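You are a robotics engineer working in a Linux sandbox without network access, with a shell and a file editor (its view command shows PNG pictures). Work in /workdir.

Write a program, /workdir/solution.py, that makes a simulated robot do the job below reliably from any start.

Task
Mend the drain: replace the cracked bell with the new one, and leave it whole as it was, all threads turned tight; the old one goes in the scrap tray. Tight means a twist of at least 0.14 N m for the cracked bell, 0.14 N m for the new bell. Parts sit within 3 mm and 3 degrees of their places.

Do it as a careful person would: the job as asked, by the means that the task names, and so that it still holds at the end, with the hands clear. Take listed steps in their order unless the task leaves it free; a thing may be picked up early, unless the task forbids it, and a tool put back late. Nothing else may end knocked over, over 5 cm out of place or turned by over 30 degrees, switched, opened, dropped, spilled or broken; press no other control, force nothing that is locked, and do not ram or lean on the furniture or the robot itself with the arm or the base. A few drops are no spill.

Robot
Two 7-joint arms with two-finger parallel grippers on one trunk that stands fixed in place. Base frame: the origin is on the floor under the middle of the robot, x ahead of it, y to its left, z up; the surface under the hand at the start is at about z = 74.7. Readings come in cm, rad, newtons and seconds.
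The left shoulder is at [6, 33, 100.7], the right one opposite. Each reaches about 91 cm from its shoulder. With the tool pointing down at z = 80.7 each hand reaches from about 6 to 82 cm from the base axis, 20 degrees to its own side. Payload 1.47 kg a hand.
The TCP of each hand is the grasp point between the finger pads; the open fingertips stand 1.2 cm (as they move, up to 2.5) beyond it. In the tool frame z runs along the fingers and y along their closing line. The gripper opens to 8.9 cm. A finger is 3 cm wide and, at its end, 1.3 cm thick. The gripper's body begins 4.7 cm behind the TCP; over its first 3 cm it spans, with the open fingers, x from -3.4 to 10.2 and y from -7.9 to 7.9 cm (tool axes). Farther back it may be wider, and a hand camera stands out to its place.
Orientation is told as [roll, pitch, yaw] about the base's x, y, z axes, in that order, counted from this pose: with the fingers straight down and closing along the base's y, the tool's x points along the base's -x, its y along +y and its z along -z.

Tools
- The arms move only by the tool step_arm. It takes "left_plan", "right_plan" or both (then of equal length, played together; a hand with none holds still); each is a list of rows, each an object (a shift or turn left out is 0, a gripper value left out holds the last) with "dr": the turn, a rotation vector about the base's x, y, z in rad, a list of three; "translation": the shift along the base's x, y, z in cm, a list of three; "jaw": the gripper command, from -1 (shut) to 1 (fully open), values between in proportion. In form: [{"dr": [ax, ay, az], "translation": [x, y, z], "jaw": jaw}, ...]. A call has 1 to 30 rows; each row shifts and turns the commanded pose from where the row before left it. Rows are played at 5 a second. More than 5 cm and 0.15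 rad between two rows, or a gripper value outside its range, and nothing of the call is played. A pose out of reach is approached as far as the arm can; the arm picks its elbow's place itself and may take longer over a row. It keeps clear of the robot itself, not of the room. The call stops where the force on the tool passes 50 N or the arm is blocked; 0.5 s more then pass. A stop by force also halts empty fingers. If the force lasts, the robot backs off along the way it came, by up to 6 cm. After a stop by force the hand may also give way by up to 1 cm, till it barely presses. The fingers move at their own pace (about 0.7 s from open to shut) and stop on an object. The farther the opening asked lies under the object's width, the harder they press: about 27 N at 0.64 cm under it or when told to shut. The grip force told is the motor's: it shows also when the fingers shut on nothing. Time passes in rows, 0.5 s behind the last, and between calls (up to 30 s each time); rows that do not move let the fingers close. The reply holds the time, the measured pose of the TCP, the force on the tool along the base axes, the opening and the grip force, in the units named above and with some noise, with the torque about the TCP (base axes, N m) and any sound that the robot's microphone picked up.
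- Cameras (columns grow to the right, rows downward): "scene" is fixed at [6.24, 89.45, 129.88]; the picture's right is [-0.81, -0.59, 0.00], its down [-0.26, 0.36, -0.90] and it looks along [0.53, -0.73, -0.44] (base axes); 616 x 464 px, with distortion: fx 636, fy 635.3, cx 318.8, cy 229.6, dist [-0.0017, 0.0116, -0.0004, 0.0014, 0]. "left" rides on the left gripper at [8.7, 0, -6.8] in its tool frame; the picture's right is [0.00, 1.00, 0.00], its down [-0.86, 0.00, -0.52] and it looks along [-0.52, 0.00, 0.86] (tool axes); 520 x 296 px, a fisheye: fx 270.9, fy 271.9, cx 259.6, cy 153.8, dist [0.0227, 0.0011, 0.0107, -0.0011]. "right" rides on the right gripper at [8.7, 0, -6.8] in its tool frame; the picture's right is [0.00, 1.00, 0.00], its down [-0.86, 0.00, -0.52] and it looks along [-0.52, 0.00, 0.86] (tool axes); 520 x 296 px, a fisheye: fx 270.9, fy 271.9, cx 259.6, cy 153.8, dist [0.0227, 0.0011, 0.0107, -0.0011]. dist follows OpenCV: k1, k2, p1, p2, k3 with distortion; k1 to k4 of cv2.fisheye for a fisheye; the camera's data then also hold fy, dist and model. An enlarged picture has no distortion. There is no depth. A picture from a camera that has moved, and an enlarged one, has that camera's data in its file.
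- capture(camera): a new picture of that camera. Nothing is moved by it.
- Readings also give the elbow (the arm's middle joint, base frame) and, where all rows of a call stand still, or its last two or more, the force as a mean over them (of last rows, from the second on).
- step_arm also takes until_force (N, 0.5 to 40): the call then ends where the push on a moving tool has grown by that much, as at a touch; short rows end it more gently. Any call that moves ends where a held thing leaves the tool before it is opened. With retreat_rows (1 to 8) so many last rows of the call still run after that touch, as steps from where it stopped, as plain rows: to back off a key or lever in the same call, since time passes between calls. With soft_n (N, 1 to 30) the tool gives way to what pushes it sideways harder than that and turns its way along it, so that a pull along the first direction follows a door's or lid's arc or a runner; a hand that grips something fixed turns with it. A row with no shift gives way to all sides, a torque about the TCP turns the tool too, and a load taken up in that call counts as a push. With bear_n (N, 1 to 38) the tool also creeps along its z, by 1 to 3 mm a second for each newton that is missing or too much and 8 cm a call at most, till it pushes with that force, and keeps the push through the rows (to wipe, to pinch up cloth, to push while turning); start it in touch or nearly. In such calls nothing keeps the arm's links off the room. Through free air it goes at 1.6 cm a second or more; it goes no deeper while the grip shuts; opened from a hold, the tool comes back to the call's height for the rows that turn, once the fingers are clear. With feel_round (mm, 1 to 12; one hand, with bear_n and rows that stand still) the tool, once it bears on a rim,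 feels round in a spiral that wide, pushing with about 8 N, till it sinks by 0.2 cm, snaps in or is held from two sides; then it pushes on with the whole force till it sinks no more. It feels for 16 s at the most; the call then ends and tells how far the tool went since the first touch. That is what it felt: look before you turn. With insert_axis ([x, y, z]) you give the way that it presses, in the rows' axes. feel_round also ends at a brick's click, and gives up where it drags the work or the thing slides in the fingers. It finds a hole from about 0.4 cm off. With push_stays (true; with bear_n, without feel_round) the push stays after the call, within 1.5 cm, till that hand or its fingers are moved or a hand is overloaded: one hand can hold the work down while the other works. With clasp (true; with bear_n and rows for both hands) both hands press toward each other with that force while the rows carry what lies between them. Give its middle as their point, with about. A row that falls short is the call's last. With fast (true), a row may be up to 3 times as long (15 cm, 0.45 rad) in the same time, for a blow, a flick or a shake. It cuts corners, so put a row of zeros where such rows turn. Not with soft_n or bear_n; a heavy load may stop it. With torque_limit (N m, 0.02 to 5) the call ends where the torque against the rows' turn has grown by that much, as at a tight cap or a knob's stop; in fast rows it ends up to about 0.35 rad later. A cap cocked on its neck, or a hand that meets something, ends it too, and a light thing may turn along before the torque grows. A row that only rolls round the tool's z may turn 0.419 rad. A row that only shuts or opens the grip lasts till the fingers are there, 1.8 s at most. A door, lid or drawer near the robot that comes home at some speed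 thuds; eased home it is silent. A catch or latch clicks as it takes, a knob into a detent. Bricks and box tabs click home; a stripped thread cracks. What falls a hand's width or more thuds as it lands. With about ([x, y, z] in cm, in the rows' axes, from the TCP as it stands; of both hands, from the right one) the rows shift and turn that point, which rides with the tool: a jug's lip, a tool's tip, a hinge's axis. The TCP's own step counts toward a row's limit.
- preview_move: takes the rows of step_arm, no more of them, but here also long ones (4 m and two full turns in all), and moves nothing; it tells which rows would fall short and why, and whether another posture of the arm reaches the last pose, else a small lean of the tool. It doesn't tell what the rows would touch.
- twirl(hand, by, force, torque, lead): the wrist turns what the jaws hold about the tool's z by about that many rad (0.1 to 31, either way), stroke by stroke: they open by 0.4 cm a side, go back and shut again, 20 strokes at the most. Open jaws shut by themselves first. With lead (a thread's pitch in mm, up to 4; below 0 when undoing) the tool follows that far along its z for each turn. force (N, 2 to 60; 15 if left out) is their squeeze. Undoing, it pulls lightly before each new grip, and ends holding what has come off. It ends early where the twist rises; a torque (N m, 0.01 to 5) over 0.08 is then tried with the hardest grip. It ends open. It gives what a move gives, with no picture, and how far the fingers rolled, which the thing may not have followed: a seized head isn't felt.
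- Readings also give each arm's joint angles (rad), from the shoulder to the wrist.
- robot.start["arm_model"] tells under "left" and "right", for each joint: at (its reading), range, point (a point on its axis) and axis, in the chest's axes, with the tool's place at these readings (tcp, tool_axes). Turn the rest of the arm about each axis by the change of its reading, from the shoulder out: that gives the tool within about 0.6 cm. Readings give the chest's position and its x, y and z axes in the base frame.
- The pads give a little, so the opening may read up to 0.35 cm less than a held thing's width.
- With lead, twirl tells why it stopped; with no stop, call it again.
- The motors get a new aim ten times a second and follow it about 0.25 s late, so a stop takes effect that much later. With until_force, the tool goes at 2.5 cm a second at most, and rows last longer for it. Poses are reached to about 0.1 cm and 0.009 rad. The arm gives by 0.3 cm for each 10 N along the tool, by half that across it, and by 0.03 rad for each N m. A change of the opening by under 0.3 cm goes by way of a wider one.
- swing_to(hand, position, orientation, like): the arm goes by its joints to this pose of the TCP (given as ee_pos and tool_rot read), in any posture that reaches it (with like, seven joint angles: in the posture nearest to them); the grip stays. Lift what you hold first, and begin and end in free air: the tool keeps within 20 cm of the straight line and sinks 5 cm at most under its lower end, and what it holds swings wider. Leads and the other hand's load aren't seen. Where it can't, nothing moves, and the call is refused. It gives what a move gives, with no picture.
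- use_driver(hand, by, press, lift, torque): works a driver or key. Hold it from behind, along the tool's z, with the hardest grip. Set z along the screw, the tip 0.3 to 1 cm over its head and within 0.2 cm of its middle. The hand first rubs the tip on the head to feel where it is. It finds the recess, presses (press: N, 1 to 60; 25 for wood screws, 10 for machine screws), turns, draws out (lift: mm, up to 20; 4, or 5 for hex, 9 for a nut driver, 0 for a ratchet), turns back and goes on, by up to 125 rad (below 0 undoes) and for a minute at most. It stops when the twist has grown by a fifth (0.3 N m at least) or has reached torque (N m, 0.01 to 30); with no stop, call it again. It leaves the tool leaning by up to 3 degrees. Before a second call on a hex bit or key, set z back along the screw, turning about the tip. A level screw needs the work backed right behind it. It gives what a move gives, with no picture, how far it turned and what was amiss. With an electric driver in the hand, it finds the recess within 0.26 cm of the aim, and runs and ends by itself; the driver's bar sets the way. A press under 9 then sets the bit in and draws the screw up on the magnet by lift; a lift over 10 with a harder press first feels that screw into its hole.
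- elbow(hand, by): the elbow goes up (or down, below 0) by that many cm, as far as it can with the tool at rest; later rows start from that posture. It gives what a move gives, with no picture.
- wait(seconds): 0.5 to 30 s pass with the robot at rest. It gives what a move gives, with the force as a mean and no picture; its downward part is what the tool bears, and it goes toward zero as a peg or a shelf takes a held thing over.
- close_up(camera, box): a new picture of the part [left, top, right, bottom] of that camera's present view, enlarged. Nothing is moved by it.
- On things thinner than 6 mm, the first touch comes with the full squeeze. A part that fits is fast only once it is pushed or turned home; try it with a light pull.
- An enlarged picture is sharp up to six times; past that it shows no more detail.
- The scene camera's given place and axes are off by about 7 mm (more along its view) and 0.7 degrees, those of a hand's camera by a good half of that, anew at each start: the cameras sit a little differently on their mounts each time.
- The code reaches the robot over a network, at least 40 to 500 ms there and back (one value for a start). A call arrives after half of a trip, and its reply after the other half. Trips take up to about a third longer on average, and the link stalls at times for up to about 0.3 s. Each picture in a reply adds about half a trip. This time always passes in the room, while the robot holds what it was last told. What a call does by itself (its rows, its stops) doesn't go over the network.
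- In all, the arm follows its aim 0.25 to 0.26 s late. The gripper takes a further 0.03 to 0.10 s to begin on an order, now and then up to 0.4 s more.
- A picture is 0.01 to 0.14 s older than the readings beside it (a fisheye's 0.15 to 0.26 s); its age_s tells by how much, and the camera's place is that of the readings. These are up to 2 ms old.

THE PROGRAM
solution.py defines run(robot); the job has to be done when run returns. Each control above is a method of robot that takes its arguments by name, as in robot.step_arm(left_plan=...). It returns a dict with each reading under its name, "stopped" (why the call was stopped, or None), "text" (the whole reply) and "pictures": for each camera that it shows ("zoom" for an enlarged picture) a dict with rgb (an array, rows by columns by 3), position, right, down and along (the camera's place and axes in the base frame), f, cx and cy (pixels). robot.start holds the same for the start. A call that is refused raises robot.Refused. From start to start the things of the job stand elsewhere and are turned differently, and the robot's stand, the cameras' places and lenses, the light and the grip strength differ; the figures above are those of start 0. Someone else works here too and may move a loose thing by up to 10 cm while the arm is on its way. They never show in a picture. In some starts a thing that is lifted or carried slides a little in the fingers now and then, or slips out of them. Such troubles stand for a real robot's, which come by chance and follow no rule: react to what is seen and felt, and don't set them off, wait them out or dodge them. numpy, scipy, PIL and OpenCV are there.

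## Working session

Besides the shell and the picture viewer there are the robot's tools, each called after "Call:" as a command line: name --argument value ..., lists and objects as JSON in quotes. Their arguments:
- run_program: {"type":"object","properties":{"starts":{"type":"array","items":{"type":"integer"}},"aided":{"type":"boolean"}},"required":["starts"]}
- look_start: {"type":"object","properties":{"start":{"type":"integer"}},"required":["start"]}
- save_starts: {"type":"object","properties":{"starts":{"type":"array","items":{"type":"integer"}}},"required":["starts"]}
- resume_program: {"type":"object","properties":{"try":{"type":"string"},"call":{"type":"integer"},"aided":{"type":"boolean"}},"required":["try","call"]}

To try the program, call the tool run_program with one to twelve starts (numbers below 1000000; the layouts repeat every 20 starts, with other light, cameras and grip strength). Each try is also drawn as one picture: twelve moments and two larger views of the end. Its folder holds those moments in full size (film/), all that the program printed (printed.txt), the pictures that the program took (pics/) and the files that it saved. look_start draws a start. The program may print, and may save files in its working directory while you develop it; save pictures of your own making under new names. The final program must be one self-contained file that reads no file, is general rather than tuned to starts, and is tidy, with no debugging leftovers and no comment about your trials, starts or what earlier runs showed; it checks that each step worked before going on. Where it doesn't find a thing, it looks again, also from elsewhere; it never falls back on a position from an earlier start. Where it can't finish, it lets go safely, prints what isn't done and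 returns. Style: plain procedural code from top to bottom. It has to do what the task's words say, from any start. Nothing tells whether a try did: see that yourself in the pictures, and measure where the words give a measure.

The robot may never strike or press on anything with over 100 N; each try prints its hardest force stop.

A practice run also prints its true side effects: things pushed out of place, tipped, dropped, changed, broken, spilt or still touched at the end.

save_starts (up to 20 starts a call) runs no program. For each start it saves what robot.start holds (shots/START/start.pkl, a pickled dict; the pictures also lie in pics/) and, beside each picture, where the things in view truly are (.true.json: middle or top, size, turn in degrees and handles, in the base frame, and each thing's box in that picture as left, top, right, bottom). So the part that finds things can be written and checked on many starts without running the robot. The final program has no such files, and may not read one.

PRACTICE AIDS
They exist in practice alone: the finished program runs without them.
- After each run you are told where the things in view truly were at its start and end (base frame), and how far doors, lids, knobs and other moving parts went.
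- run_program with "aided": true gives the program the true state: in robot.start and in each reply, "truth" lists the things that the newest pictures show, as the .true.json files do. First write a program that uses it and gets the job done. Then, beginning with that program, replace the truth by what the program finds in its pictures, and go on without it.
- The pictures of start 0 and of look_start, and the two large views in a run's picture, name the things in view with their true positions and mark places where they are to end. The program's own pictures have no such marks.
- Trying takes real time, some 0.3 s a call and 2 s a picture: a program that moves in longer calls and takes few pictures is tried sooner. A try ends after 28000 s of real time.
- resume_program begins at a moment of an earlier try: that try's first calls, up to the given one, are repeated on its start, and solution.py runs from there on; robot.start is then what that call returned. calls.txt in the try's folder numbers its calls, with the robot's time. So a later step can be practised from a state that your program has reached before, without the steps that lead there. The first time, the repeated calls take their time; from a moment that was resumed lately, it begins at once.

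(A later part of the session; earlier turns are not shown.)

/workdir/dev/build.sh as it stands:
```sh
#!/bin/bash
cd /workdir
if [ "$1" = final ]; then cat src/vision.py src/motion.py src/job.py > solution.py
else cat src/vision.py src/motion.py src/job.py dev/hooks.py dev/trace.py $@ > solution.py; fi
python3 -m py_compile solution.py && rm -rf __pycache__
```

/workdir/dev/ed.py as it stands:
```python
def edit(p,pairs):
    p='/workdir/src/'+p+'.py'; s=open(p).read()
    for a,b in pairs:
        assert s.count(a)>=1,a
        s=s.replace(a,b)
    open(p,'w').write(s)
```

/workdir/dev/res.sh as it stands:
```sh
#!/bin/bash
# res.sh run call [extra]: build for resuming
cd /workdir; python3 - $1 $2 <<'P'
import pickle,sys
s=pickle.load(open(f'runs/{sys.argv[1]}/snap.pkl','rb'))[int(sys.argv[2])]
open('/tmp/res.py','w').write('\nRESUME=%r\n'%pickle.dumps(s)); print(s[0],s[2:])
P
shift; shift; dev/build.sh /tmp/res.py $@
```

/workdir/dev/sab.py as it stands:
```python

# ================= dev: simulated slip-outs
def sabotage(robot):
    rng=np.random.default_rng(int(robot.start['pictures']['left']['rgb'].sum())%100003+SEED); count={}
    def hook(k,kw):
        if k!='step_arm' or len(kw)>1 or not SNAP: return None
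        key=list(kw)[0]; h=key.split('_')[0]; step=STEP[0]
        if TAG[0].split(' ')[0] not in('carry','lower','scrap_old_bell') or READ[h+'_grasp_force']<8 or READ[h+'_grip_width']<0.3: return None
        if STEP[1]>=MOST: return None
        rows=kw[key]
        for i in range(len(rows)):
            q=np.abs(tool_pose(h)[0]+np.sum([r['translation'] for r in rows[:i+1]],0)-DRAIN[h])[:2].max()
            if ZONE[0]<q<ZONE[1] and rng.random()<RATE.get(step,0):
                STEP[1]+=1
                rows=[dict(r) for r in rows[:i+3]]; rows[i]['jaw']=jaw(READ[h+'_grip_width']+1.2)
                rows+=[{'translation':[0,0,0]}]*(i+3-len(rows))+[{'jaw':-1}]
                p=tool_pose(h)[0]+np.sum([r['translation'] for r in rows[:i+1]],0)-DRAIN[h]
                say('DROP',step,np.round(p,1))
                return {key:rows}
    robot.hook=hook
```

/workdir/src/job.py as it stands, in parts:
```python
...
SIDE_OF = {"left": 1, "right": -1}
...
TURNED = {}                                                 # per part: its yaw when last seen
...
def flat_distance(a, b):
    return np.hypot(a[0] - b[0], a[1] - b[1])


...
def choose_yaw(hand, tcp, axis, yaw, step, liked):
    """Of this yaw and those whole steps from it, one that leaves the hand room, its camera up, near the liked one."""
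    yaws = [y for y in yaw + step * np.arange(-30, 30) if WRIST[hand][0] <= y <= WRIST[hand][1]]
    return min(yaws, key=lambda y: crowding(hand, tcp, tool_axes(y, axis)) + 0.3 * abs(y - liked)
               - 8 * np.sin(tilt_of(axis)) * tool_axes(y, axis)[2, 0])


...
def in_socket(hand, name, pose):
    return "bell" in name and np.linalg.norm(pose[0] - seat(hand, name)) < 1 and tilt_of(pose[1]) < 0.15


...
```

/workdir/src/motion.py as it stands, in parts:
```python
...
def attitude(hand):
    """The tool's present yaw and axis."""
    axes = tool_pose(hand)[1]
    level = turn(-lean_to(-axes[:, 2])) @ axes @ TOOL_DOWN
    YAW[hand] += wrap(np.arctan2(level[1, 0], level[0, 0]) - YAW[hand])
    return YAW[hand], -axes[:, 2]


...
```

```bash
cd /workdir; grep -E "^<|^>|#|hold" runs/030_start68/out.txt | cut -c1-190 | sed -n 1,40p; dev/res.sh 029_start66 473
```

```text
> set_aside cover
> find cover
  #139 l 2  t 185.7 [44.7, 34.94, 100.37] [0.0, -0.002, 0.002] F [0.2, 0.5, 0.4] Tz 0.01 w 2.18 
  #142 l 4  t 189.8 [40.46, 43.98, 103.85] [-0.004, -0.004, 0.0] F [-0.2, 0.0, 0.0] Tz 0.04 w 2.18 
< find ok tilt 75 err 0.2 TRUE [ 1.9 12.6 -5.4] tilt 74
> free_spots 
  #145 l 5  t 205.0 [27.89, 38.83, 107.45] [0.0, -0.005, 0.0] F [0.2, -0.6, 0.8] Tz 0.0 w 2.18 
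  #148 l 4  t 207.7 [39.35, 39.3, 107.44] [-0.002, 0.002, 0.0] F [-0.4, 0.5, -0.1] Tz -0.01 w 2.18 
< free_spots [array([50.97917766, 43.077764  , 74.67705821]), array([34.97917766, 37.077764  , 74.67705821])]
> grip_handle cover
  #151 l 21  t 213.9 [47.04, 34.69, 96.47] [0.002, 1.304, 1.573] F [0.4, 1.0, 0.6] Tz -0.02 w 4.6 
  #152 l 5  t 215.5 [46.82, 34.99, 83.84] [-0.002, 1.305, 1.567] F [-0.5, -0.2, 0.2] Tz 0.03 w 4.6 
  #155 l 5  t 219.4 [46.89, 34.98, 96.47] [0.004, 1.302, 1.574] F [-0.2, -0.1, -0.7] Tz 0.03 w 4.6 
  #156 l 2  t 220.4 [46.81, 30.57, 96.57] [0.014, 1.295, 1.578] F [0.1, -0.5, -0.8] Tz 0.0 w 4.6 
  #157 l 5 {'until_force': 5} t 226.5 [46.74, 30.33, 83.11] [0.011, 1.297, 1.585] F [0.0, 0.0, -0.7] Tz -0.01 w 4.6 
  #160 l 1  t 229.4 [46.86, 30.26, 82.78] [0.009, 1.297, 1.583] F [0.3, -0.2, 0.2] Tz 0.01 w 4.6 
  #161 l 3 {'until_force': 3} t 230.6 [46.85, 29.36, 82.56] [0.009, 1.297, 1.582] F [-0.6, -0.3, -0.1] Tz -0.01 w 4.6 
  #162 l 1  t 231.8 [46.93, 29.35, 82.57] [0.007, 1.297, 1.582] F [0.8, -0.1, 0.4] Tz -0.04 w 2.37 
< grip_handle ok
> carry 
  #163 l 8  t 234.0 [47.05, 29.19, 97.26] [0.01, 1.295, 1.585] F [0.2, 0.5, -1.5] Tz -0.03 w 2.37 
 hold True [0.   0.02 2.88] [-0. -0. -1.] -99.6
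  #166 l 10  t 238.8 [46.9, 26.65, 99.52] [-0.005, -0.005, 1.574] F [0.0, 0.1, -1.3] Tz 0.03 w 2.37 
  #167 l 12  t 241.9 [51.04, 42.98, 92.33] [-0.002, 0.002, -0.002] F [0.0, -0.2, -1.2] Tz -0.01 w 2.37 
< carry True
> lower 
  #168 l 6  t 243.7 [51.04, 43.15, 81.53] [0.002, -0.003, 0.002] F [-0.7, 0.3, -0.8] Tz 0.02 w 2.37 
 hold True [0.02 0.05 2.92] [ 0. -0. -1.] -99.2
  #171 l 6 {'until_force': 4} t 247.5 [50.97, 42.94, 78.84] [-0.005, -0.006, 0.002] F [-0.3, 0.7, -1.6] Tz -0.01 w 2.37 
 hold True [0.04 0.08 2.92] [ 0. -0. -1.] -99.1
  #174 l 2 {'until_force': 4} t 250.6 [51.07, 43.06, 78.28] [0.0, 0.005, -0.007] F [0.4, -1.4, -0.9] Tz -0.01 w 2.37 
  #175 l 10 {'until_force': 3} t 252.2 [51.01, 43.1, 77.63] [-0.002, 0.004, -0.007] F [0.5, 0.6, 0.0] Tz -0.03 w 2.37 ['TOUCH']
< lower 0.03
> let_go 
  #176 l 1  t 253.2 [50.99, 43.13, 77.62] [-0.002, 0.004, -0.007] F [-0.7, 0.5, 0.5] Tz 0.01 w 4.56 
  #177 l 4  t 254.6 [51.05, 43.13, 84.69] [0.0, 0.002, -0.007] F [-0.6, 0.1, -1.1] Tz -0.05 w 4.56 
< let_go None
> find cover
  #178 l 4  t 256.1 [50.99, 43.26, 96.68] [-0.002, 0.002, -0.007] F [0.4, 0.0, 0.2] Tz 0.0 w 4.56 
  #179 l 3  t 257.3 [46.06, 42.92, 100.55] [0.0, -0.001, 0.0] F [0.6, -0.5, 0.0] Tz 0.03 w 4.56 
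473 ('set_aside', ('left', ['basket']))
```

Call:
resume_program --try "runs/029_start66" --call 473 --aided true

```text
start 66: the program ran to its end; ended at 909 s after 94 calls; force stops 0; side effects: none; picture: runs/031_start66/film.png
truly, at the start (base frame, cm): strainer basket middle [45.0, 5.0, 85.2], turned -90.0 degrees; slotted drain cover middle [45.0, 5.0, 87.9], turned -90.0 degrees; new bell middle [37.1, -17.8, 77.1], turned -153.0 degrees; trap scrap top [55.0, -18.8, 75.1], turned -71.0 degrees; scrap tray middle [55.0, -18.8, 76.2], turned -71.0 degrees; brass finial middle [41.0, -43.5, 75.7], turned 90.0 degrees; brass finial middle [47.5, -43.5, 75.7], turned 90.0 degrees; brass finial middle [34.5, -43.5, 75.7], turned 90.0 degrees; brass finial middle [54.0, -43.5, 75.7], turned 90.0 degrees; leaflet middle [68.3, 20.4, 88.0], turned -86.0 degrees
truly, at the end (base frame, cm): strainer basket middle [33.9, 29.0, 76.0], turned 171.0 degrees; slotted drain cover middle [50.0, 28.1, 75.9], turned -98.0 degrees; new bell middle [37.1, -17.8, 77.1], turned -153.0 degrees; cracked bell middle [45.0, 5.0, 81.4], turned -90.0 degrees; trap scrap top [55.0, -18.8, 75.1], turned -71.0 degrees; round bean tin middle [40.0, 41.0, 75.8], turned -90.0 degrees; brass finial middle [34.5, -43.5, 75.7], turned 90.0 degrees; brass finial middle [41.0, -43.5, 75.7], turned 90.0 degrees; brass finial middle [47.5, -43.5, 75.7], turned 90.0 degrees; scrap tray middle [55.0, -18.8, 76.2], turned -71.0 degrees; brass finial middle [54.0, -43.5, 75.7], turned 90.0 degrees; green gift box right inner wall middle [42.0, 52.9, 74.8], turned to 0.0 degrees (shut 90.0, open 0.0); green gift box right wall top middle [42.0, 56.3, 74.8], turned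 to 0.0 degrees (shut 90.0, open 0.0); square wooden plate middle [38.5, -56.5, 76.6], turned -90.0 degrees; green gift box right front ear middle [33.3, 60.7, 74.8], turned to -0.0 degrees (shut 90.0, open 0.0); shelf rest middle [46.5, -56.5, 75.4], turned -90.0 degrees
truly, parts that move: green gift box right inner wall turns from 90 (shut) to 0 (open) degrees: 0 at the start, 0 to 0 on the way, 0 at the end; green gift box right wall top turns from 90 (shut) to 0 (open) degrees: 0 at the start, 0 to 0 on the way, 0 at the end; green gift box right outer wall turns from 90 (shut) to 0 (open) degrees: -0 at the start, -0 to -0 on the way, -0 at the end; green gift box right back ear turns from 90 (shut) to 0 (open) degrees: 0 at the start, 0 to 0 on the way, 0 at the end; green gift box right lid wing turns from 90 (shut) to 0 (open) degrees: 0 at the start, 0 to 0 on the way, 0 at the end; green gift box right front ear turns from 90 (shut) to 0 (open) degrees: -0 at the start, -0 to -0 on the way, -0 at the end; green gift box front wall turns from 90 (shut) to 0 (open) degrees: 0 at the start, 0 to 0 on the way, 0 at the end
step: True
```

```bash
cd /workdir; grep -E "^<|search basket 1|hold|reach" runs/031_start66/out.txt | cut -c1-170 | sed -n 1,30p
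```

```text
 search basket 1 v spread [22.0, 26.0, 0.5] sway 0.00 -> [46.52 27.18 76.  ] tilt 0.0 score 0.27 err [ 7.72  9.78 -4.1 ] ttilt 82 tyaw -143.0
 search basket 1 v spread [1.0, 1.0, 0.6] sway 0.00 -> [44.26  5.24 84.46] tilt 0.0 score 0.18 err [  5.46 -12.16   4.36] ttilt 82 tyaw -143.0
< find ok tilt 81 err 0.2 TRUE [-6.2 12.4 -6.1] tilt 82
< free_spots [array([34.02064711, 26.96717895, 74.65256082])]
 search basket 1 v spread [1.0, 1.0, 1.0] sway 0.15 -> [38.78 15.97 81.17] tilt 81.3 score 0.58 err [-0.02 -0.14 -0.03] ttilt 82 tyaw -143.0
< grip_handle None
< find ok tilt 70 err 0.3 TRUE [-6.4 13.5 -6.6] tilt 71
< free_spots [array([34.02064711, 28.96717895, 74.65256082])]
 search basket 1 v spread [1.0, 1.0, 1.0] sway 0.15 -> [38.66 17.07 80.48] tilt 70.7 score 0.62 err [ 0.06 -0.21  0.01] ttilt 71 tyaw -121.0
 search basket 1 v spread [1.0, 1.0, 1.0] sway 0.15 -> [38.65 17.09 80.51] tilt 70.7 score 0.56 err [ 0.05 -0.18  0.04] ttilt 71 tyaw -121.0
< grip_handle ok
 search basket 1 v spread [0.9, 0.9, 0.9] sway 0.15 -> [38.9  16.97 96.15] tilt 71.3 score 0.55 err [-0.01 -0.2  -0.03] ttilt 71 tyaw -121.0
 hold True [ 0.05 -0.02  3.08] [-0.01  0.   -1.  ] -100.6
< carry True
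 search basket 1 v spread [0.9, 0.9, 0.9] sway 0.15 -> [34.52 29.14 78.88] tilt 0.1 score 0.68 err [ 0.01 -0.06 -0.02] ttilt 0 tyaw 169.0
 hold True [-0.03 -0.03  2.98] [-0.01  0.   -1.  ] -100.6
 search basket 1 v spread [0.9, 0.9, 0.9] sway 0.15 -> [33.85 28.78 75.53] tilt 0.3 score 0.71 err [ 0.05 -0.12 -0.07] ttilt 0 tyaw 171.0
 hold True [-0.03 -0.09  3.32] [-0.01 -0.   -1.  ] -99.1
< lower -0.01
< let_go None
 search basket 1 v spread [22.0, 26.0, 0.5] sway 0.00 -> [34.01 28.98 74.55] tilt 0.0 score 0.76 err [ 0.11 -0.02 -0.15] ttilt 0 tyaw 171.0
 search basket 1 v spread [1.0, 1.0, 0.6] sway 0.00 -> [44.55  5.44 84.46] tilt 0.0 score 0.20 err [ 10.65 -23.56   9.76] ttilt 0 tyaw 171.0
< find ok tilt 0 err 0.2 TRUE [-11.1  24.  -11.5] tilt 0
< set_aside True
```

```bash
cd /workdir; awk '/> grip_handle/{c++} c==1' runs/031_start66/out.txt | cut -c1-200 | sed -n 1,14p
```

```text
> grip_handle basket
  #492 l 22  t 710.6 [38.8, 24.72, 96.37] [0.033, 1.415, 1.602] F [-0.2, 0.2, 0.0] Tz 0.03 w 3.8 
  #493 l 5  t 712.2 [38.83, 24.74, 82.27] [-0.03, 1.423, 1.54] F [-0.6, -0.8, -1.0] Tz 0.0 w 3.8 
 pic 6 left call 495
 search basket 1 v spread [1.0, 1.0, 1.0] sway 0.15 -> [38.78 15.97 81.17] tilt 81.3 score 0.58 err [-0.02 -0.14 -0.03] ttilt 82 tyaw -143.0
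 yaw -11.2
  #496 l 5  t 716.1 [38.71, 24.81, 96.77] [-0.023, 1.415, 1.545] F [-0.5, 0.0, 0.1] Tz -0.05 w 3.8 
  #497 l 2  t 717.1 [38.81, 19.99, 96.54] [-0.022, 1.421, 1.55] F [0.1, 0.4, 0.1] Tz -0.02 w 3.8 
  #498 l 5 {'until_force': 5} t 721.6 [38.71, 19.91, 87.44] [-0.019, 1.421, 1.554] F [-0.2, 1.4, -1.1] Tz -0.01 w 3.8 ['TOUCH']
  #499 l 4  t 723.0 [38.83, 26.8, 88.46] [-0.03, 1.419, 1.545] F [-0.5, 0.0, -0.1] Tz 0.0 w 3.8 
< grip_handle None
> find basket
 at call 499
  #500 l 3  t 724.2 [38.79, 26.91, 96.55] [-0.014, 1.419, 1.56] F [0.4, -0.3, -0.3] Tz 0.02 w 3.8 
```

```bash
cd /workdir/dev; cat > e.py <<'EOF'
from ed import edit
edit('job',[
("""    if flat_distance(here, position) > 3 or abs(yaw - attitude(hand)[0]) > 0.4 or axis @ attitude(hand)[1] < 0.97:
""","""    sideways = np.linalg.norm(np.cross(position - here, axis))
    if sideways > 3 or abs(yaw - attitude(hand)[0]) > 0.4 or axis @ attitude(hand)[1] < 0.97:
"""),
("""    liked = (0.6 if hand == "left" else -2.9) if in_socket(hand, name, pose) else SIDE_OF[hand] * 1.0
""","""    if "bell" in name:
        yaw = -2.9 if in_socket(hand, name, pose) else -1.0
    else:
        yaw = choose_yaw(hand, pose[0] + reach * pose[1], pose[1], 0.0, np.pi / 6, 0.0)
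"""),
("""            liked = yaw = choose_yaw(hand, foot + reach * axis, axis, TURNED[name], np.pi, liked)
        else:
            yaw = choose_yaw(hand, foot + reach * axis, axis, 0.0, np.pi / 6, 0.0)
""","""            yaw = choose_yaw(hand, foot + reach * axis, axis, TURNED[name], np.pi, yaw)
"""),
])
EOF
python3 e.py; cd ..; cat > /tmp/cfg.py <<'EOF'

SEED=12; MOST=1; CYCLES=(3,3,0,0); ZONE=(10.5,16.5)
RATE={'set_aside cover':0.5,'set_aside basket':0.5,'put_back basket':0.5,'put_back cover':0.5}
EOF
dev/build.sh dev/sab.py dev/loop.py /tmp/cfg.py
```

```text
(no output)
```

Call:
run_program --starts '[70,71,74,78]' --aided true

```text
start 70: the program ran to its end; ended at 1126 s after 659 calls; force stops 0; side effects: trap cover was dropped, not set down; trap basket was dropped, not set down; picture: runs/032_start70/film.png
truly, at the start (base frame, cm): strainer basket middle [45.0, 15.0, 85.2], turned -90.0 degrees; slotted drain cover middle [45.0, 15.0, 87.9], turned -90.0 degrees; new bell middle [33.1, -6.0, 77.1], turned -135.0 degrees; trap scrap top [50.5, -8.9, 75.1], turned 3.0 degrees; scrap tray middle [50.5, -8.9, 76.2], turned 3.0 degrees; leaflet middle [69.5, 36.0, 88.0], turned -97.0 degrees; round bean tin middle [40.0, 51.0, 75.8], turned -90.0 degrees; brass finial middle [41.0, -33.5, 75.7], turned 90.0 degrees; brass finial middle [34.5, -33.5, 75.7], turned 90.0 degrees; brass finial middle [47.5, -33.5, 75.7], turned 90.0 degrees
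truly, at the end (base frame, cm): strainer basket middle [35.1, 38.1, 76.0], turned -90.0 degrees; slotted drain cover middle [51.1, 42.9, 75.9], turned 29.0 degrees; new bell middle [33.1, -6.0, 77.1], turned -135.0 degrees; cracked bell middle [45.0, 15.0, 81.4], turned -90.0 degrees; trap scrap top [50.5, -8.9, 75.1], turned 3.0 degrees; round bean tin middle [40.0, 51.0, 75.8], turned -90.0 degrees; brass finial middle [34.5, -33.5, 75.7], turned 90.0 degrees; brass finial middle [41.0, -33.5, 75.7], turned 90.0 degrees; scrap tray middle [50.5, -8.9, 76.2], turned 3.0 degrees; brass finial middle [47.5, -33.5, 75.7], turned 90.0 degrees; green gift box right inner wall middle [42.0, 62.9, 74.8], turned to 0.0 degrees (shut 90.0, open 0.0); brass finial middle [54.0, -33.5, 75.7], turned 90.0 degrees; green gift box right wall top middle [42.0, 66.3, 74.8], turned to 0.0 degrees (shut 90.0, open 0.0); square wooden plate middle [38.5, -46.5, 76.6], turned -90.0 degrees; green gift box right front ear middle [33.3, 70.7, 74.8], turned to -0.0 degrees (shut 90.0, open 0.0); leaflet middle [69.5, 36.0, 88.0], turned -97.0 degrees
truly, parts that move: green gift box right inner wall turns from 90 (shut) to 0 (open) degrees: 0 at the start, 0 to 0 on the way, 0 at the end; green gift box right wall top turns from 90 (shut) to 0 (open) degrees: 0 at the start, 0 to 0 on the way, 0 at the end; green gift box right outer wall turns from 90 (shut) to 0 (open) degrees: -0 at the start, -0 to -0 on the way, -0 at the end; green gift box right back ear turns from 90 (shut) to 0 (open) degrees: 0 at the start, 0 to 0 on the way, 0 at the end; green gift box right front ear turns from 90 (shut) to 0 (open) degrees: -0 at the start, -0 to -0 on the way, -0 at the end; green gift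 box right lid wing turns from 90 (shut) to 0 (open) degrees: 0 at the start, 0 to 0 on the way, 0 at the end
Stopped: loop end. Not done: take out the cover, take out the basket, put the cracked bell in the tray, fit the new bell, put back the basket, put back the cover.

start 71: the program ran to its end; ended at 1533 s after 787 calls; force stops 0; side effects: trap basket was dropped, not set down; trap cover was dropped, not set down; picture: runs/032_start71/film.png
truly, at the start (base frame, cm): strainer basket middle [45.0, 15.0, 85.2], turned -90.0 degrees; slotted drain cover middle [45.0, 15.0, 87.9], turned -90.0 degrees; new bell middle [35.9, -14.0, 77.1], turned 125.0 degrees; trap scrap top [61.1, -1.9, 75.1], turned -108.0 degrees; scrap tray middle [61.1, -1.9, 76.2], turned -108.0 degrees; round bean tin middle [40.0, 51.0, 75.8], turned -90.0 degrees; brass finial middle [41.0, -33.5, 75.7], turned 90.0 degrees; brass finial middle [34.5, -33.5, 75.7], turned 90.0 degrees; brass finial middle [47.5, -33.5, 75.7], turned 90.0 degrees
truly, at the end (base frame, cm): strainer basket middle [36.2, 38.1, 76.0], turned 87.0 degrees; slotted drain cover middle [56.2, 38.2, 75.9], turned -64.0 degrees; new bell middle [35.9, -14.0, 77.1], turned 125.0 degrees; cracked bell middle [45.0, 15.0, 81.4], turned -90.0 degrees; trap scrap top [61.1, -1.9, 75.1], turned -108.0 degrees; round bean tin middle [40.0, 51.0, 75.8], turned -90.0 degrees; brass finial middle [34.5, -33.5, 75.7], turned 90.0 degrees; brass finial middle [41.0, -33.5, 75.7], turned 90.0 degrees; brass finial middle [47.5, -33.5, 75.7], turned 90.0 degrees; green gift box right inner wall middle [42.0, 62.9, 74.8], turned to 0.0 degrees (shut 90.0, open 0.0); brass finial middle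 [54.0, -33.5, 75.7], turned 90.0 degrees; green gift box right wall top middle [42.0, 66.3, 74.8], turned to 0.0 degrees (shut 90.0, open 0.0); square wooden plate middle [38.5, -46.5, 76.6], turned -90.0 degrees; green gift box right front ear middle [33.3, 70.7, 74.8], turned to -0.0 degrees (shut 90.0, open 0.0); scrap tray middle [61.1, -1.9, 76.2], turned -108.0 degrees; green gift box right outer wall middle [42.0, 69.7, 74.8], turned to -0.0 degrees (shut 90.0, open 0.0)
truly, parts that move: green gift box right inner wall turns from 90 (shut) to 0 (open) degrees: 0 at the start, 0 to 0 on the way, 0 at the end; green gift box right wall top turns from 90 (shut) to 0 (open) degrees: 0 at the start, 0 to 0 on the way, 0 at the end; green gift box right outer wall turns from 90 (shut) to 0 (open) degrees: -0 at the start, -0 to -0 on the way, -0 at the end; green gift box right back ear turns from 90 (shut) to 0 (open) degrees: 0 at the start, 0 to 0 on the way, 0 at the end; green gift box right front ear turns from 90 (shut) to 0 (open) degrees: -0 at the start, -0 to -0 on the way, -0 at the end; green gift box right lid wing turns from 90 (shut) to 0 (open) degrees: 0 at the start, 0 to 0 on the way, 0 at the end; green gift box front wall turns from 90 (shut) to 0 (open) degrees: 0 at the start, 0 to 0 on the way, 0 at the end; green gift box lid turns from 90 (shut) to 0 (open) degrees: -0 at the start, -0 to -0 on the way, -0 at the end
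Stopped: loop end. Not done: take out the cover, take out the basket, put the cracked bell in the tray, fit the new bell, put back the basket, put back the cover.

start 74: the program ran to its end; ended at 1130 s after 669 calls; force stops 0; side effects: none; picture: runs/032_start74/film.png
truly, at the start (base frame, cm): strainer basket middle [50.0, 10.0, 85.2], turned -90.0 degrees; slotted drain cover middle [50.0, 10.0, 87.9], turned -90.0 degrees; new bell middle [41.5, -7.9, 77.1], turned 141.0 degrees; trap scrap top [59.4, -13.5, 75.1], turned 9.0 degrees
truly, at the end (base frame, cm): strainer basket middle [41.0, 33.0, 76.0], turned -90.0 degrees; slotted drain cover middle [58.1, 33.9, 75.9], turned -60.0 degrees; new bell middle [41.5, -7.9, 77.1], turned 141.0 degrees; cracked bell middle [50.0, 10.0, 81.4], turned -90.0 degrees; trap scrap top [59.4, -13.5, 75.1], turned 9.0 degrees; round bean tin middle [45.0, 46.0, 75.8], turned -90.0 degrees; green gift box right inner wall middle [47.0, 57.9, 74.8], turned to 0.0 degrees (shut 90.0, open 0.0); brass finial middle [39.5, -38.5, 75.7], turned 90.0 degrees; brass finial middle [46.0, -38.5, 75.7], turned 90.0 degrees; green gift box right wall top middle [47.0, 61.3, 74.8], turned to 0.0 degrees (shut 90.0, open 0.0); brass finial middle [52.5, -38.5, 75.7], turned 90.0 degrees; scrap tray middle [59.4, -13.5, 76.2], turned 9.0 degrees; green gift box right front ear middle [38.3, 65.7, 74.8], turned to -0.0 degrees (shut 90.0, open 0.0); green gift box right outer wall middle [47.0, 64.7, 74.8], turned to -0.0 degrees (shut 90.0, open 0.0)
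truly, parts that move: green gift box right inner wall turns from 90 (shut) to 0 (open) degrees: 0 at the start, 0 to 0 on the way, 0 at the end; green gift box right wall top turns from 90 (shut) to 0 (open) degrees: 0 at the start, 0 to 0 on the way, 0 at the end; green gift box right outer wall turns from 90 (shut) to 0 (open) degrees: -0 at the start, -0 to -0 on the way, -0 at the end; green gift box right back ear turns from 90 (shut) to 0 (open) degrees: 0 at the start, 0 to 0 on the way, 0 at the end; green gift box right lid wing turns from 90 (shut) to 0 (open) degrees: 0 at the start, 0 to 0 on the way, 0 at the end; green gift box right front ear turns from 90 (shut) to 0 (open) degrees: -0 at the start, -0 to -0 on the way, -0 at the end; green gift box back wall turns from 90 (shut) to 0 (open) degrees: -0 at the start, -0 to -0 on the way, -0 at the end; green gift box lid turns from 90 (shut) to 0 (open) degrees: -0 at the start, -0 to -0 on the way, -0 at the end
Stopped: loop end. Not done: take out the cover, take out the basket, put the cracked bell in the tray, fit the new bell, put back the basket, put back the cover.

start 78: the program ran to its end; ended at 1531 s after 705 calls; force stops 0; side effects: none; picture: runs/032_start78/film.png
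truly, at the start (base frame, cm): strainer basket middle [40.0, 15.0, 85.2], turned -90.0 degrees; slotted drain cover middle [40.0, 15.0, 87.9], turned -90.0 degrees; new bell middle [29.2, -3.0, 77.1], turned -132.0 degrees; trap scrap top [45.1, -9.4, 75.1], turned -93.0 degrees; scrap tray middle [45.1, -9.4, 76.2], turned -93.0 degrees; leaflet middle [62.6, 29.7, 88.0], turned -85.0 degrees; round bean tin middle [35.0, 51.0, 75.8], turned -90.0 degrees; brass finial middle [36.0, -33.5, 75.7], turned 90.0 degrees; brass finial middle [42.5, -33.5, 75.7], turned 90.0 degrees; brass finial middle [29.5, -33.5, 75.7], turned 90.0 degrees; brass finial middle [49.0, -33.5, 75.7], turned 90.0 degrees
truly, at the end (base frame, cm): strainer basket middle [30.1, 40.2, 76.0], turned -90.0 degrees; slotted drain cover middle [45.3, 35.0, 75.9], turned -48.0 degrees; new bell middle [29.2, -3.0, 77.1], turned -132.0 degrees; cracked bell middle [40.0, 15.0, 81.4], turned -90.0 degrees; trap scrap top [45.1, -9.4, 75.1], turned -93.0 degrees; round bean tin middle [35.0, 51.0, 75.8], turned -90.0 degrees; brass finial middle [29.5, -33.5, 75.7], turned 90.0 degrees; brass finial middle [36.0, -33.5, 75.7], turned 90.0 degrees; scrap tray middle [45.1, -9.4, 76.2], turned -93.0 degrees; brass finial middle [42.5, -33.5, 75.7], turned 90.0 degrees; brass finial middle [49.0, -33.5, 75.7], turned 90.0 degrees; green gift box right inner wall middle [37.0, 62.9, 74.8], turned to 0.0 degrees (shut 90.0, open 0.0); square wooden plate middle [33.5, -46.5, 76.6], turned -90.0 degrees; green gift box right wall top middle [37.0, 66.3, 74.8], turned to 0.0 degrees (shut 90.0, open 0.0); green gift box right front ear middle [28.3, 70.7, 74.8], turned to -0.0 degrees (shut 90.0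, open 0.0); shelf rest middle [41.5, -46.5, 75.4], turned -90.0 degrees
truly, parts that move: green gift box right inner wall turns from 90 (shut) to 0 (open) degrees: 0 at the start, 0 to 0 on the way, 0 at the end; green gift box right wall top turns from 90 (shut) to 0 (open) degrees: 0 at the start, 0 to 0 on the way, 0 at the end; green gift box right outer wall turns from 90 (shut) to 0 (open) degrees: -0 at the start, -0 to -0 on the way, -0 at the end; green gift box right back ear turns from 90 (shut) to 0 (open) degrees: 0 at the start, 0 to 0 on the way, 0 at the end; green gift box right lid wing turns from 90 (shut) to 0 (open) degrees: 0 at the start, 0 to 0 on the way, 0 at the end; green gift box right front ear turns from 90 (shut) to 0 (open) degrees: -0 at the start, -0 to -0 on the way, -0 at the end; green gift box front wall turns from 90 (shut) to 0 (open) degrees: 0 at the start, 0 to 0 on the way, 0 at the end
Stopped: loop end. Not done: take out the cover, take out the basket, put the cracked bell in the tray, fit the new bell, put back the basket, put back the cover.
```

```bash
cd /workdir; ls; wc -l src/*.py; python3 dev/sum.py 032 | grep -v '^   ' | sed 's/ |/\n  |/g' | grep -E "DROP|SLIP|=X|^0" | cut -c1-420 | head -60
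```

```text
dev
pics
runs
shots
solution.py
src
start0
  645 src/job.py
   60 src/motion.py
  412 src/vision.py
 1117 total
032_start70 , fit the new bell, put back the basket, put back the cover.
  |cover h DROP[ 2.3 11.7 5. ] {t0 e0.2 T [ 1.6 18.3 -11.2] t3}
  |cover h DROP[ 1.5 16.3 5. ] {t0 e0.2 T [ 1.5 18.7 -11.2] t3} h
  |cover h DROP[ 2.6 11.7 5. ] {t70 e0.2 T [ 2.3 12.9 -5.4] t70} h
  |cover h DROP[ 2.5 10.7 5. ] {t0 e0.1 T [ 1.6 19.5 -11.4] t2} h
  |cover h DROP[ 2.4 11.7 5. ] {t75 e0.2 T [ 2.7 12.6 -5.3] t74} h
  |cover h DROP[ 3.5 16.3 5. ] {t0 e0.1 T [ 1.7 23.5 -11.6] t0} h
  |baske h DROP[-5. 10.9 5.1] {t0 e0.2 T [ -5.8 17.6 -11.5] t0}
  |baske h DROP[-6.4 14.5 5.1] {t0 e0.2 T [ -6.5 17.7 -11.5] t0}
  |baske h DROP[-5. 11.5 5.1] {t0 e0.2 T [ -4.8 17.5 -11.5] t0}
  |baske h DROP[-4.2 15.4 5. ] {t0 e0.1 T [ -5. 23.3 -11.3] t2} h
032_start71 , fit the new bell, put back the basket, put back the cover.
  |cover h DROP[ 4.8 11.4 5.1] {t0 e0.2 T [ 3.1 19.2 -11.4] t2}
  |cover h DROP[ 2.4 14.3 5.1] {t0 e0.2 T [ 3.5 20.5 -11.6] t0} h SLIP {t0 e0.2 T [ 3.8 20.2 -11.6] t0} h
  |cover h DROP[ 5.6 12.5 5. ] {t76 e0.3 T [ 5.7 12.6 -5.3] t75} h
  |cover h DROP[ 5.7 12.5 5. ] {t0 e0.2 T [3.6 7.8 1.2] t0} h
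  |cover h DROP[ 3.7 16.1 5. ] {t0 e0.2 T [ 4.1 18.9 -11.4] t2} h
  |baske h DROP[-4.5 11.6 5. ] {t0 e0.2 T [ -5.8 17.8 -11.5] t0}
  |baske h DROP[-5.1 15.5 5.1] {t0 e0.1 T [ -5.7 18.7 -11.5] t0} h
  |baske h DROP[-6.1 16.1 5.2] {t73 e0.1 T [-5.6 13.2 -6.3] t73} h
  |baske h DROP[-4.9 12.5 5. ] {t0 e0.2 T [ -8.4 19. -11.5] t0} h
  |baske h DROP[-4.6 11.6 5.1] {t51 e0.2 T [-4.7 15.1 -7.5] t52} h
  |baske h DROP[ 4. 14.6 5.1] {t0 e0.3 T [ 3.2 21.1 -11.2] t4} h
032_start74 , fit the new bell, put back the basket, put back the cover.
  |cover h DROP[ 3.6 11.9 5. ] {t0 e0.2 T [ 3.8 18.8 -11.4] t2}
  |cover h DROP[ 2.4 11.8 5. ] {t67 e0.2 T [ 2.3 13.2 -5.5] t67} h
  |cover h DROP[ 5.3 13.7 5. ] {t76 e0.2 T [ 3.5 12.5 -5.3] t76} h
  |cover h DROP[ 2.6 16.5 5. ] {t0 e0.3 T [ 3.2 18.2 -11.2] t3} h
  |cover h DROP[ 3.7 10.9 5. ] {t0 e0.3 T [ 3.1 18.5 -11.2] t3}
  |cover h DROP[ 2.6 16.2 4.9] {t0 e0.3 T [ 3.3 18.5 -11.2] t3} h h
  |baske h DROP[-6.3 16.  5.1] {t55 e0.1 T [-6.4 14.7 -7.5] t55} h
  |baske h DROP[-4.5 11.5 5.1] {t0 e0.1 T [ -4.9 18.4 -11.5] t0}
  |baske h DROP[-4.5 11.4 5.1] {t0 e0.2 T [ -4.1 17.6 -11.5] t0}
  |baske h DROP[-3.1 13.3 5.1] {t0 e0.2 T [ -2.3 18.5 -11.3] t2} h
032_start78 , fit the new bell, put back the basket, put back the cover.
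  |cover h DROP[ 2.7 14.6 4.9] {t70 e0.1 T [ 2.7 13. -5.4] t69} grip_handle=X {t69 e0.2 T [ 2.7 13. -5.4] t69} grip_handle=X {t70 e0.2 T [ 2.7 13. -5.4] t69} grip_handle=X {t69 e0.2 T [ 2.7 13. -5.4] t69} grip_handle=X {t70 e0.2 T [ 2.7 13. -5.4] t69} grip_handle=X {t70 e0.2 T [ 2.7 13. -5.4] t69} grip_handle=X {t69 e0.2 T [ 2.7 13. -5.4] t69} grip_handle=X put_back=X
  |cover {t70 e0.2 T [ 2.7 13. -5.4] t69} grip_handle=X {t70 e0.1 T [ 2.7 13. -5.4] t69} grip_handle=X {t70 e0.1 T [ 2.7 13. -5.4] t69} grip_handle=X {t70 e0.2 T [ 2.7 13. -5.4] t69} grip_handle=X {t70 e0.2 T [ 2.7 13. -5.4] t69} grip_handle=X {t70 e0.2 T [ 2.7 13. -5.4] t69} grip_handle=X {t70 e0.2 T [ 2.7 13. -5.4] t69} grip_handle=X {t70 e0.2 T [ 2.7 13. -5.4] t69} grip_handle=X set_aside=X
  |baske {t0 e0.2 T [ 0. -0.1 -2.3] t0} h DROP[-5.6 16.1 5.2] {t0 e0.1 T [ -4.8 18.7 -11.2] t3}
  |baske h DROP[-4.1 16.5 5. ] {t0 e0.2 T [-11.5 18.1 -11.5] t0} h
  |baske h DROP[-4.5 11.4 5.1] {t3 e0.2 T [ -4.9 18. -11.2] t3}
  |baske h DROP[-3.8 13.7 5.2] {t0 e0.1 T [ -6.4 18. -11.3] t2} h
  |baske h DROP[-4.7 11.3 5. ] {t0 e0.2 T [ -7. 17.5 -11.3] t2}
  |baske h DROP[-6.1 15.7 5.1] {t72 e0.0 T [-6.5 13.2 -6.4] t72} h 8.04 h 9.07 grip_handle=X {t89 e0.1 T [-11.2 12.2 -6. ] t89} grip_handle=X {t0 e0.2 T [ -9.4 18.6 -11.5] t0} h
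```

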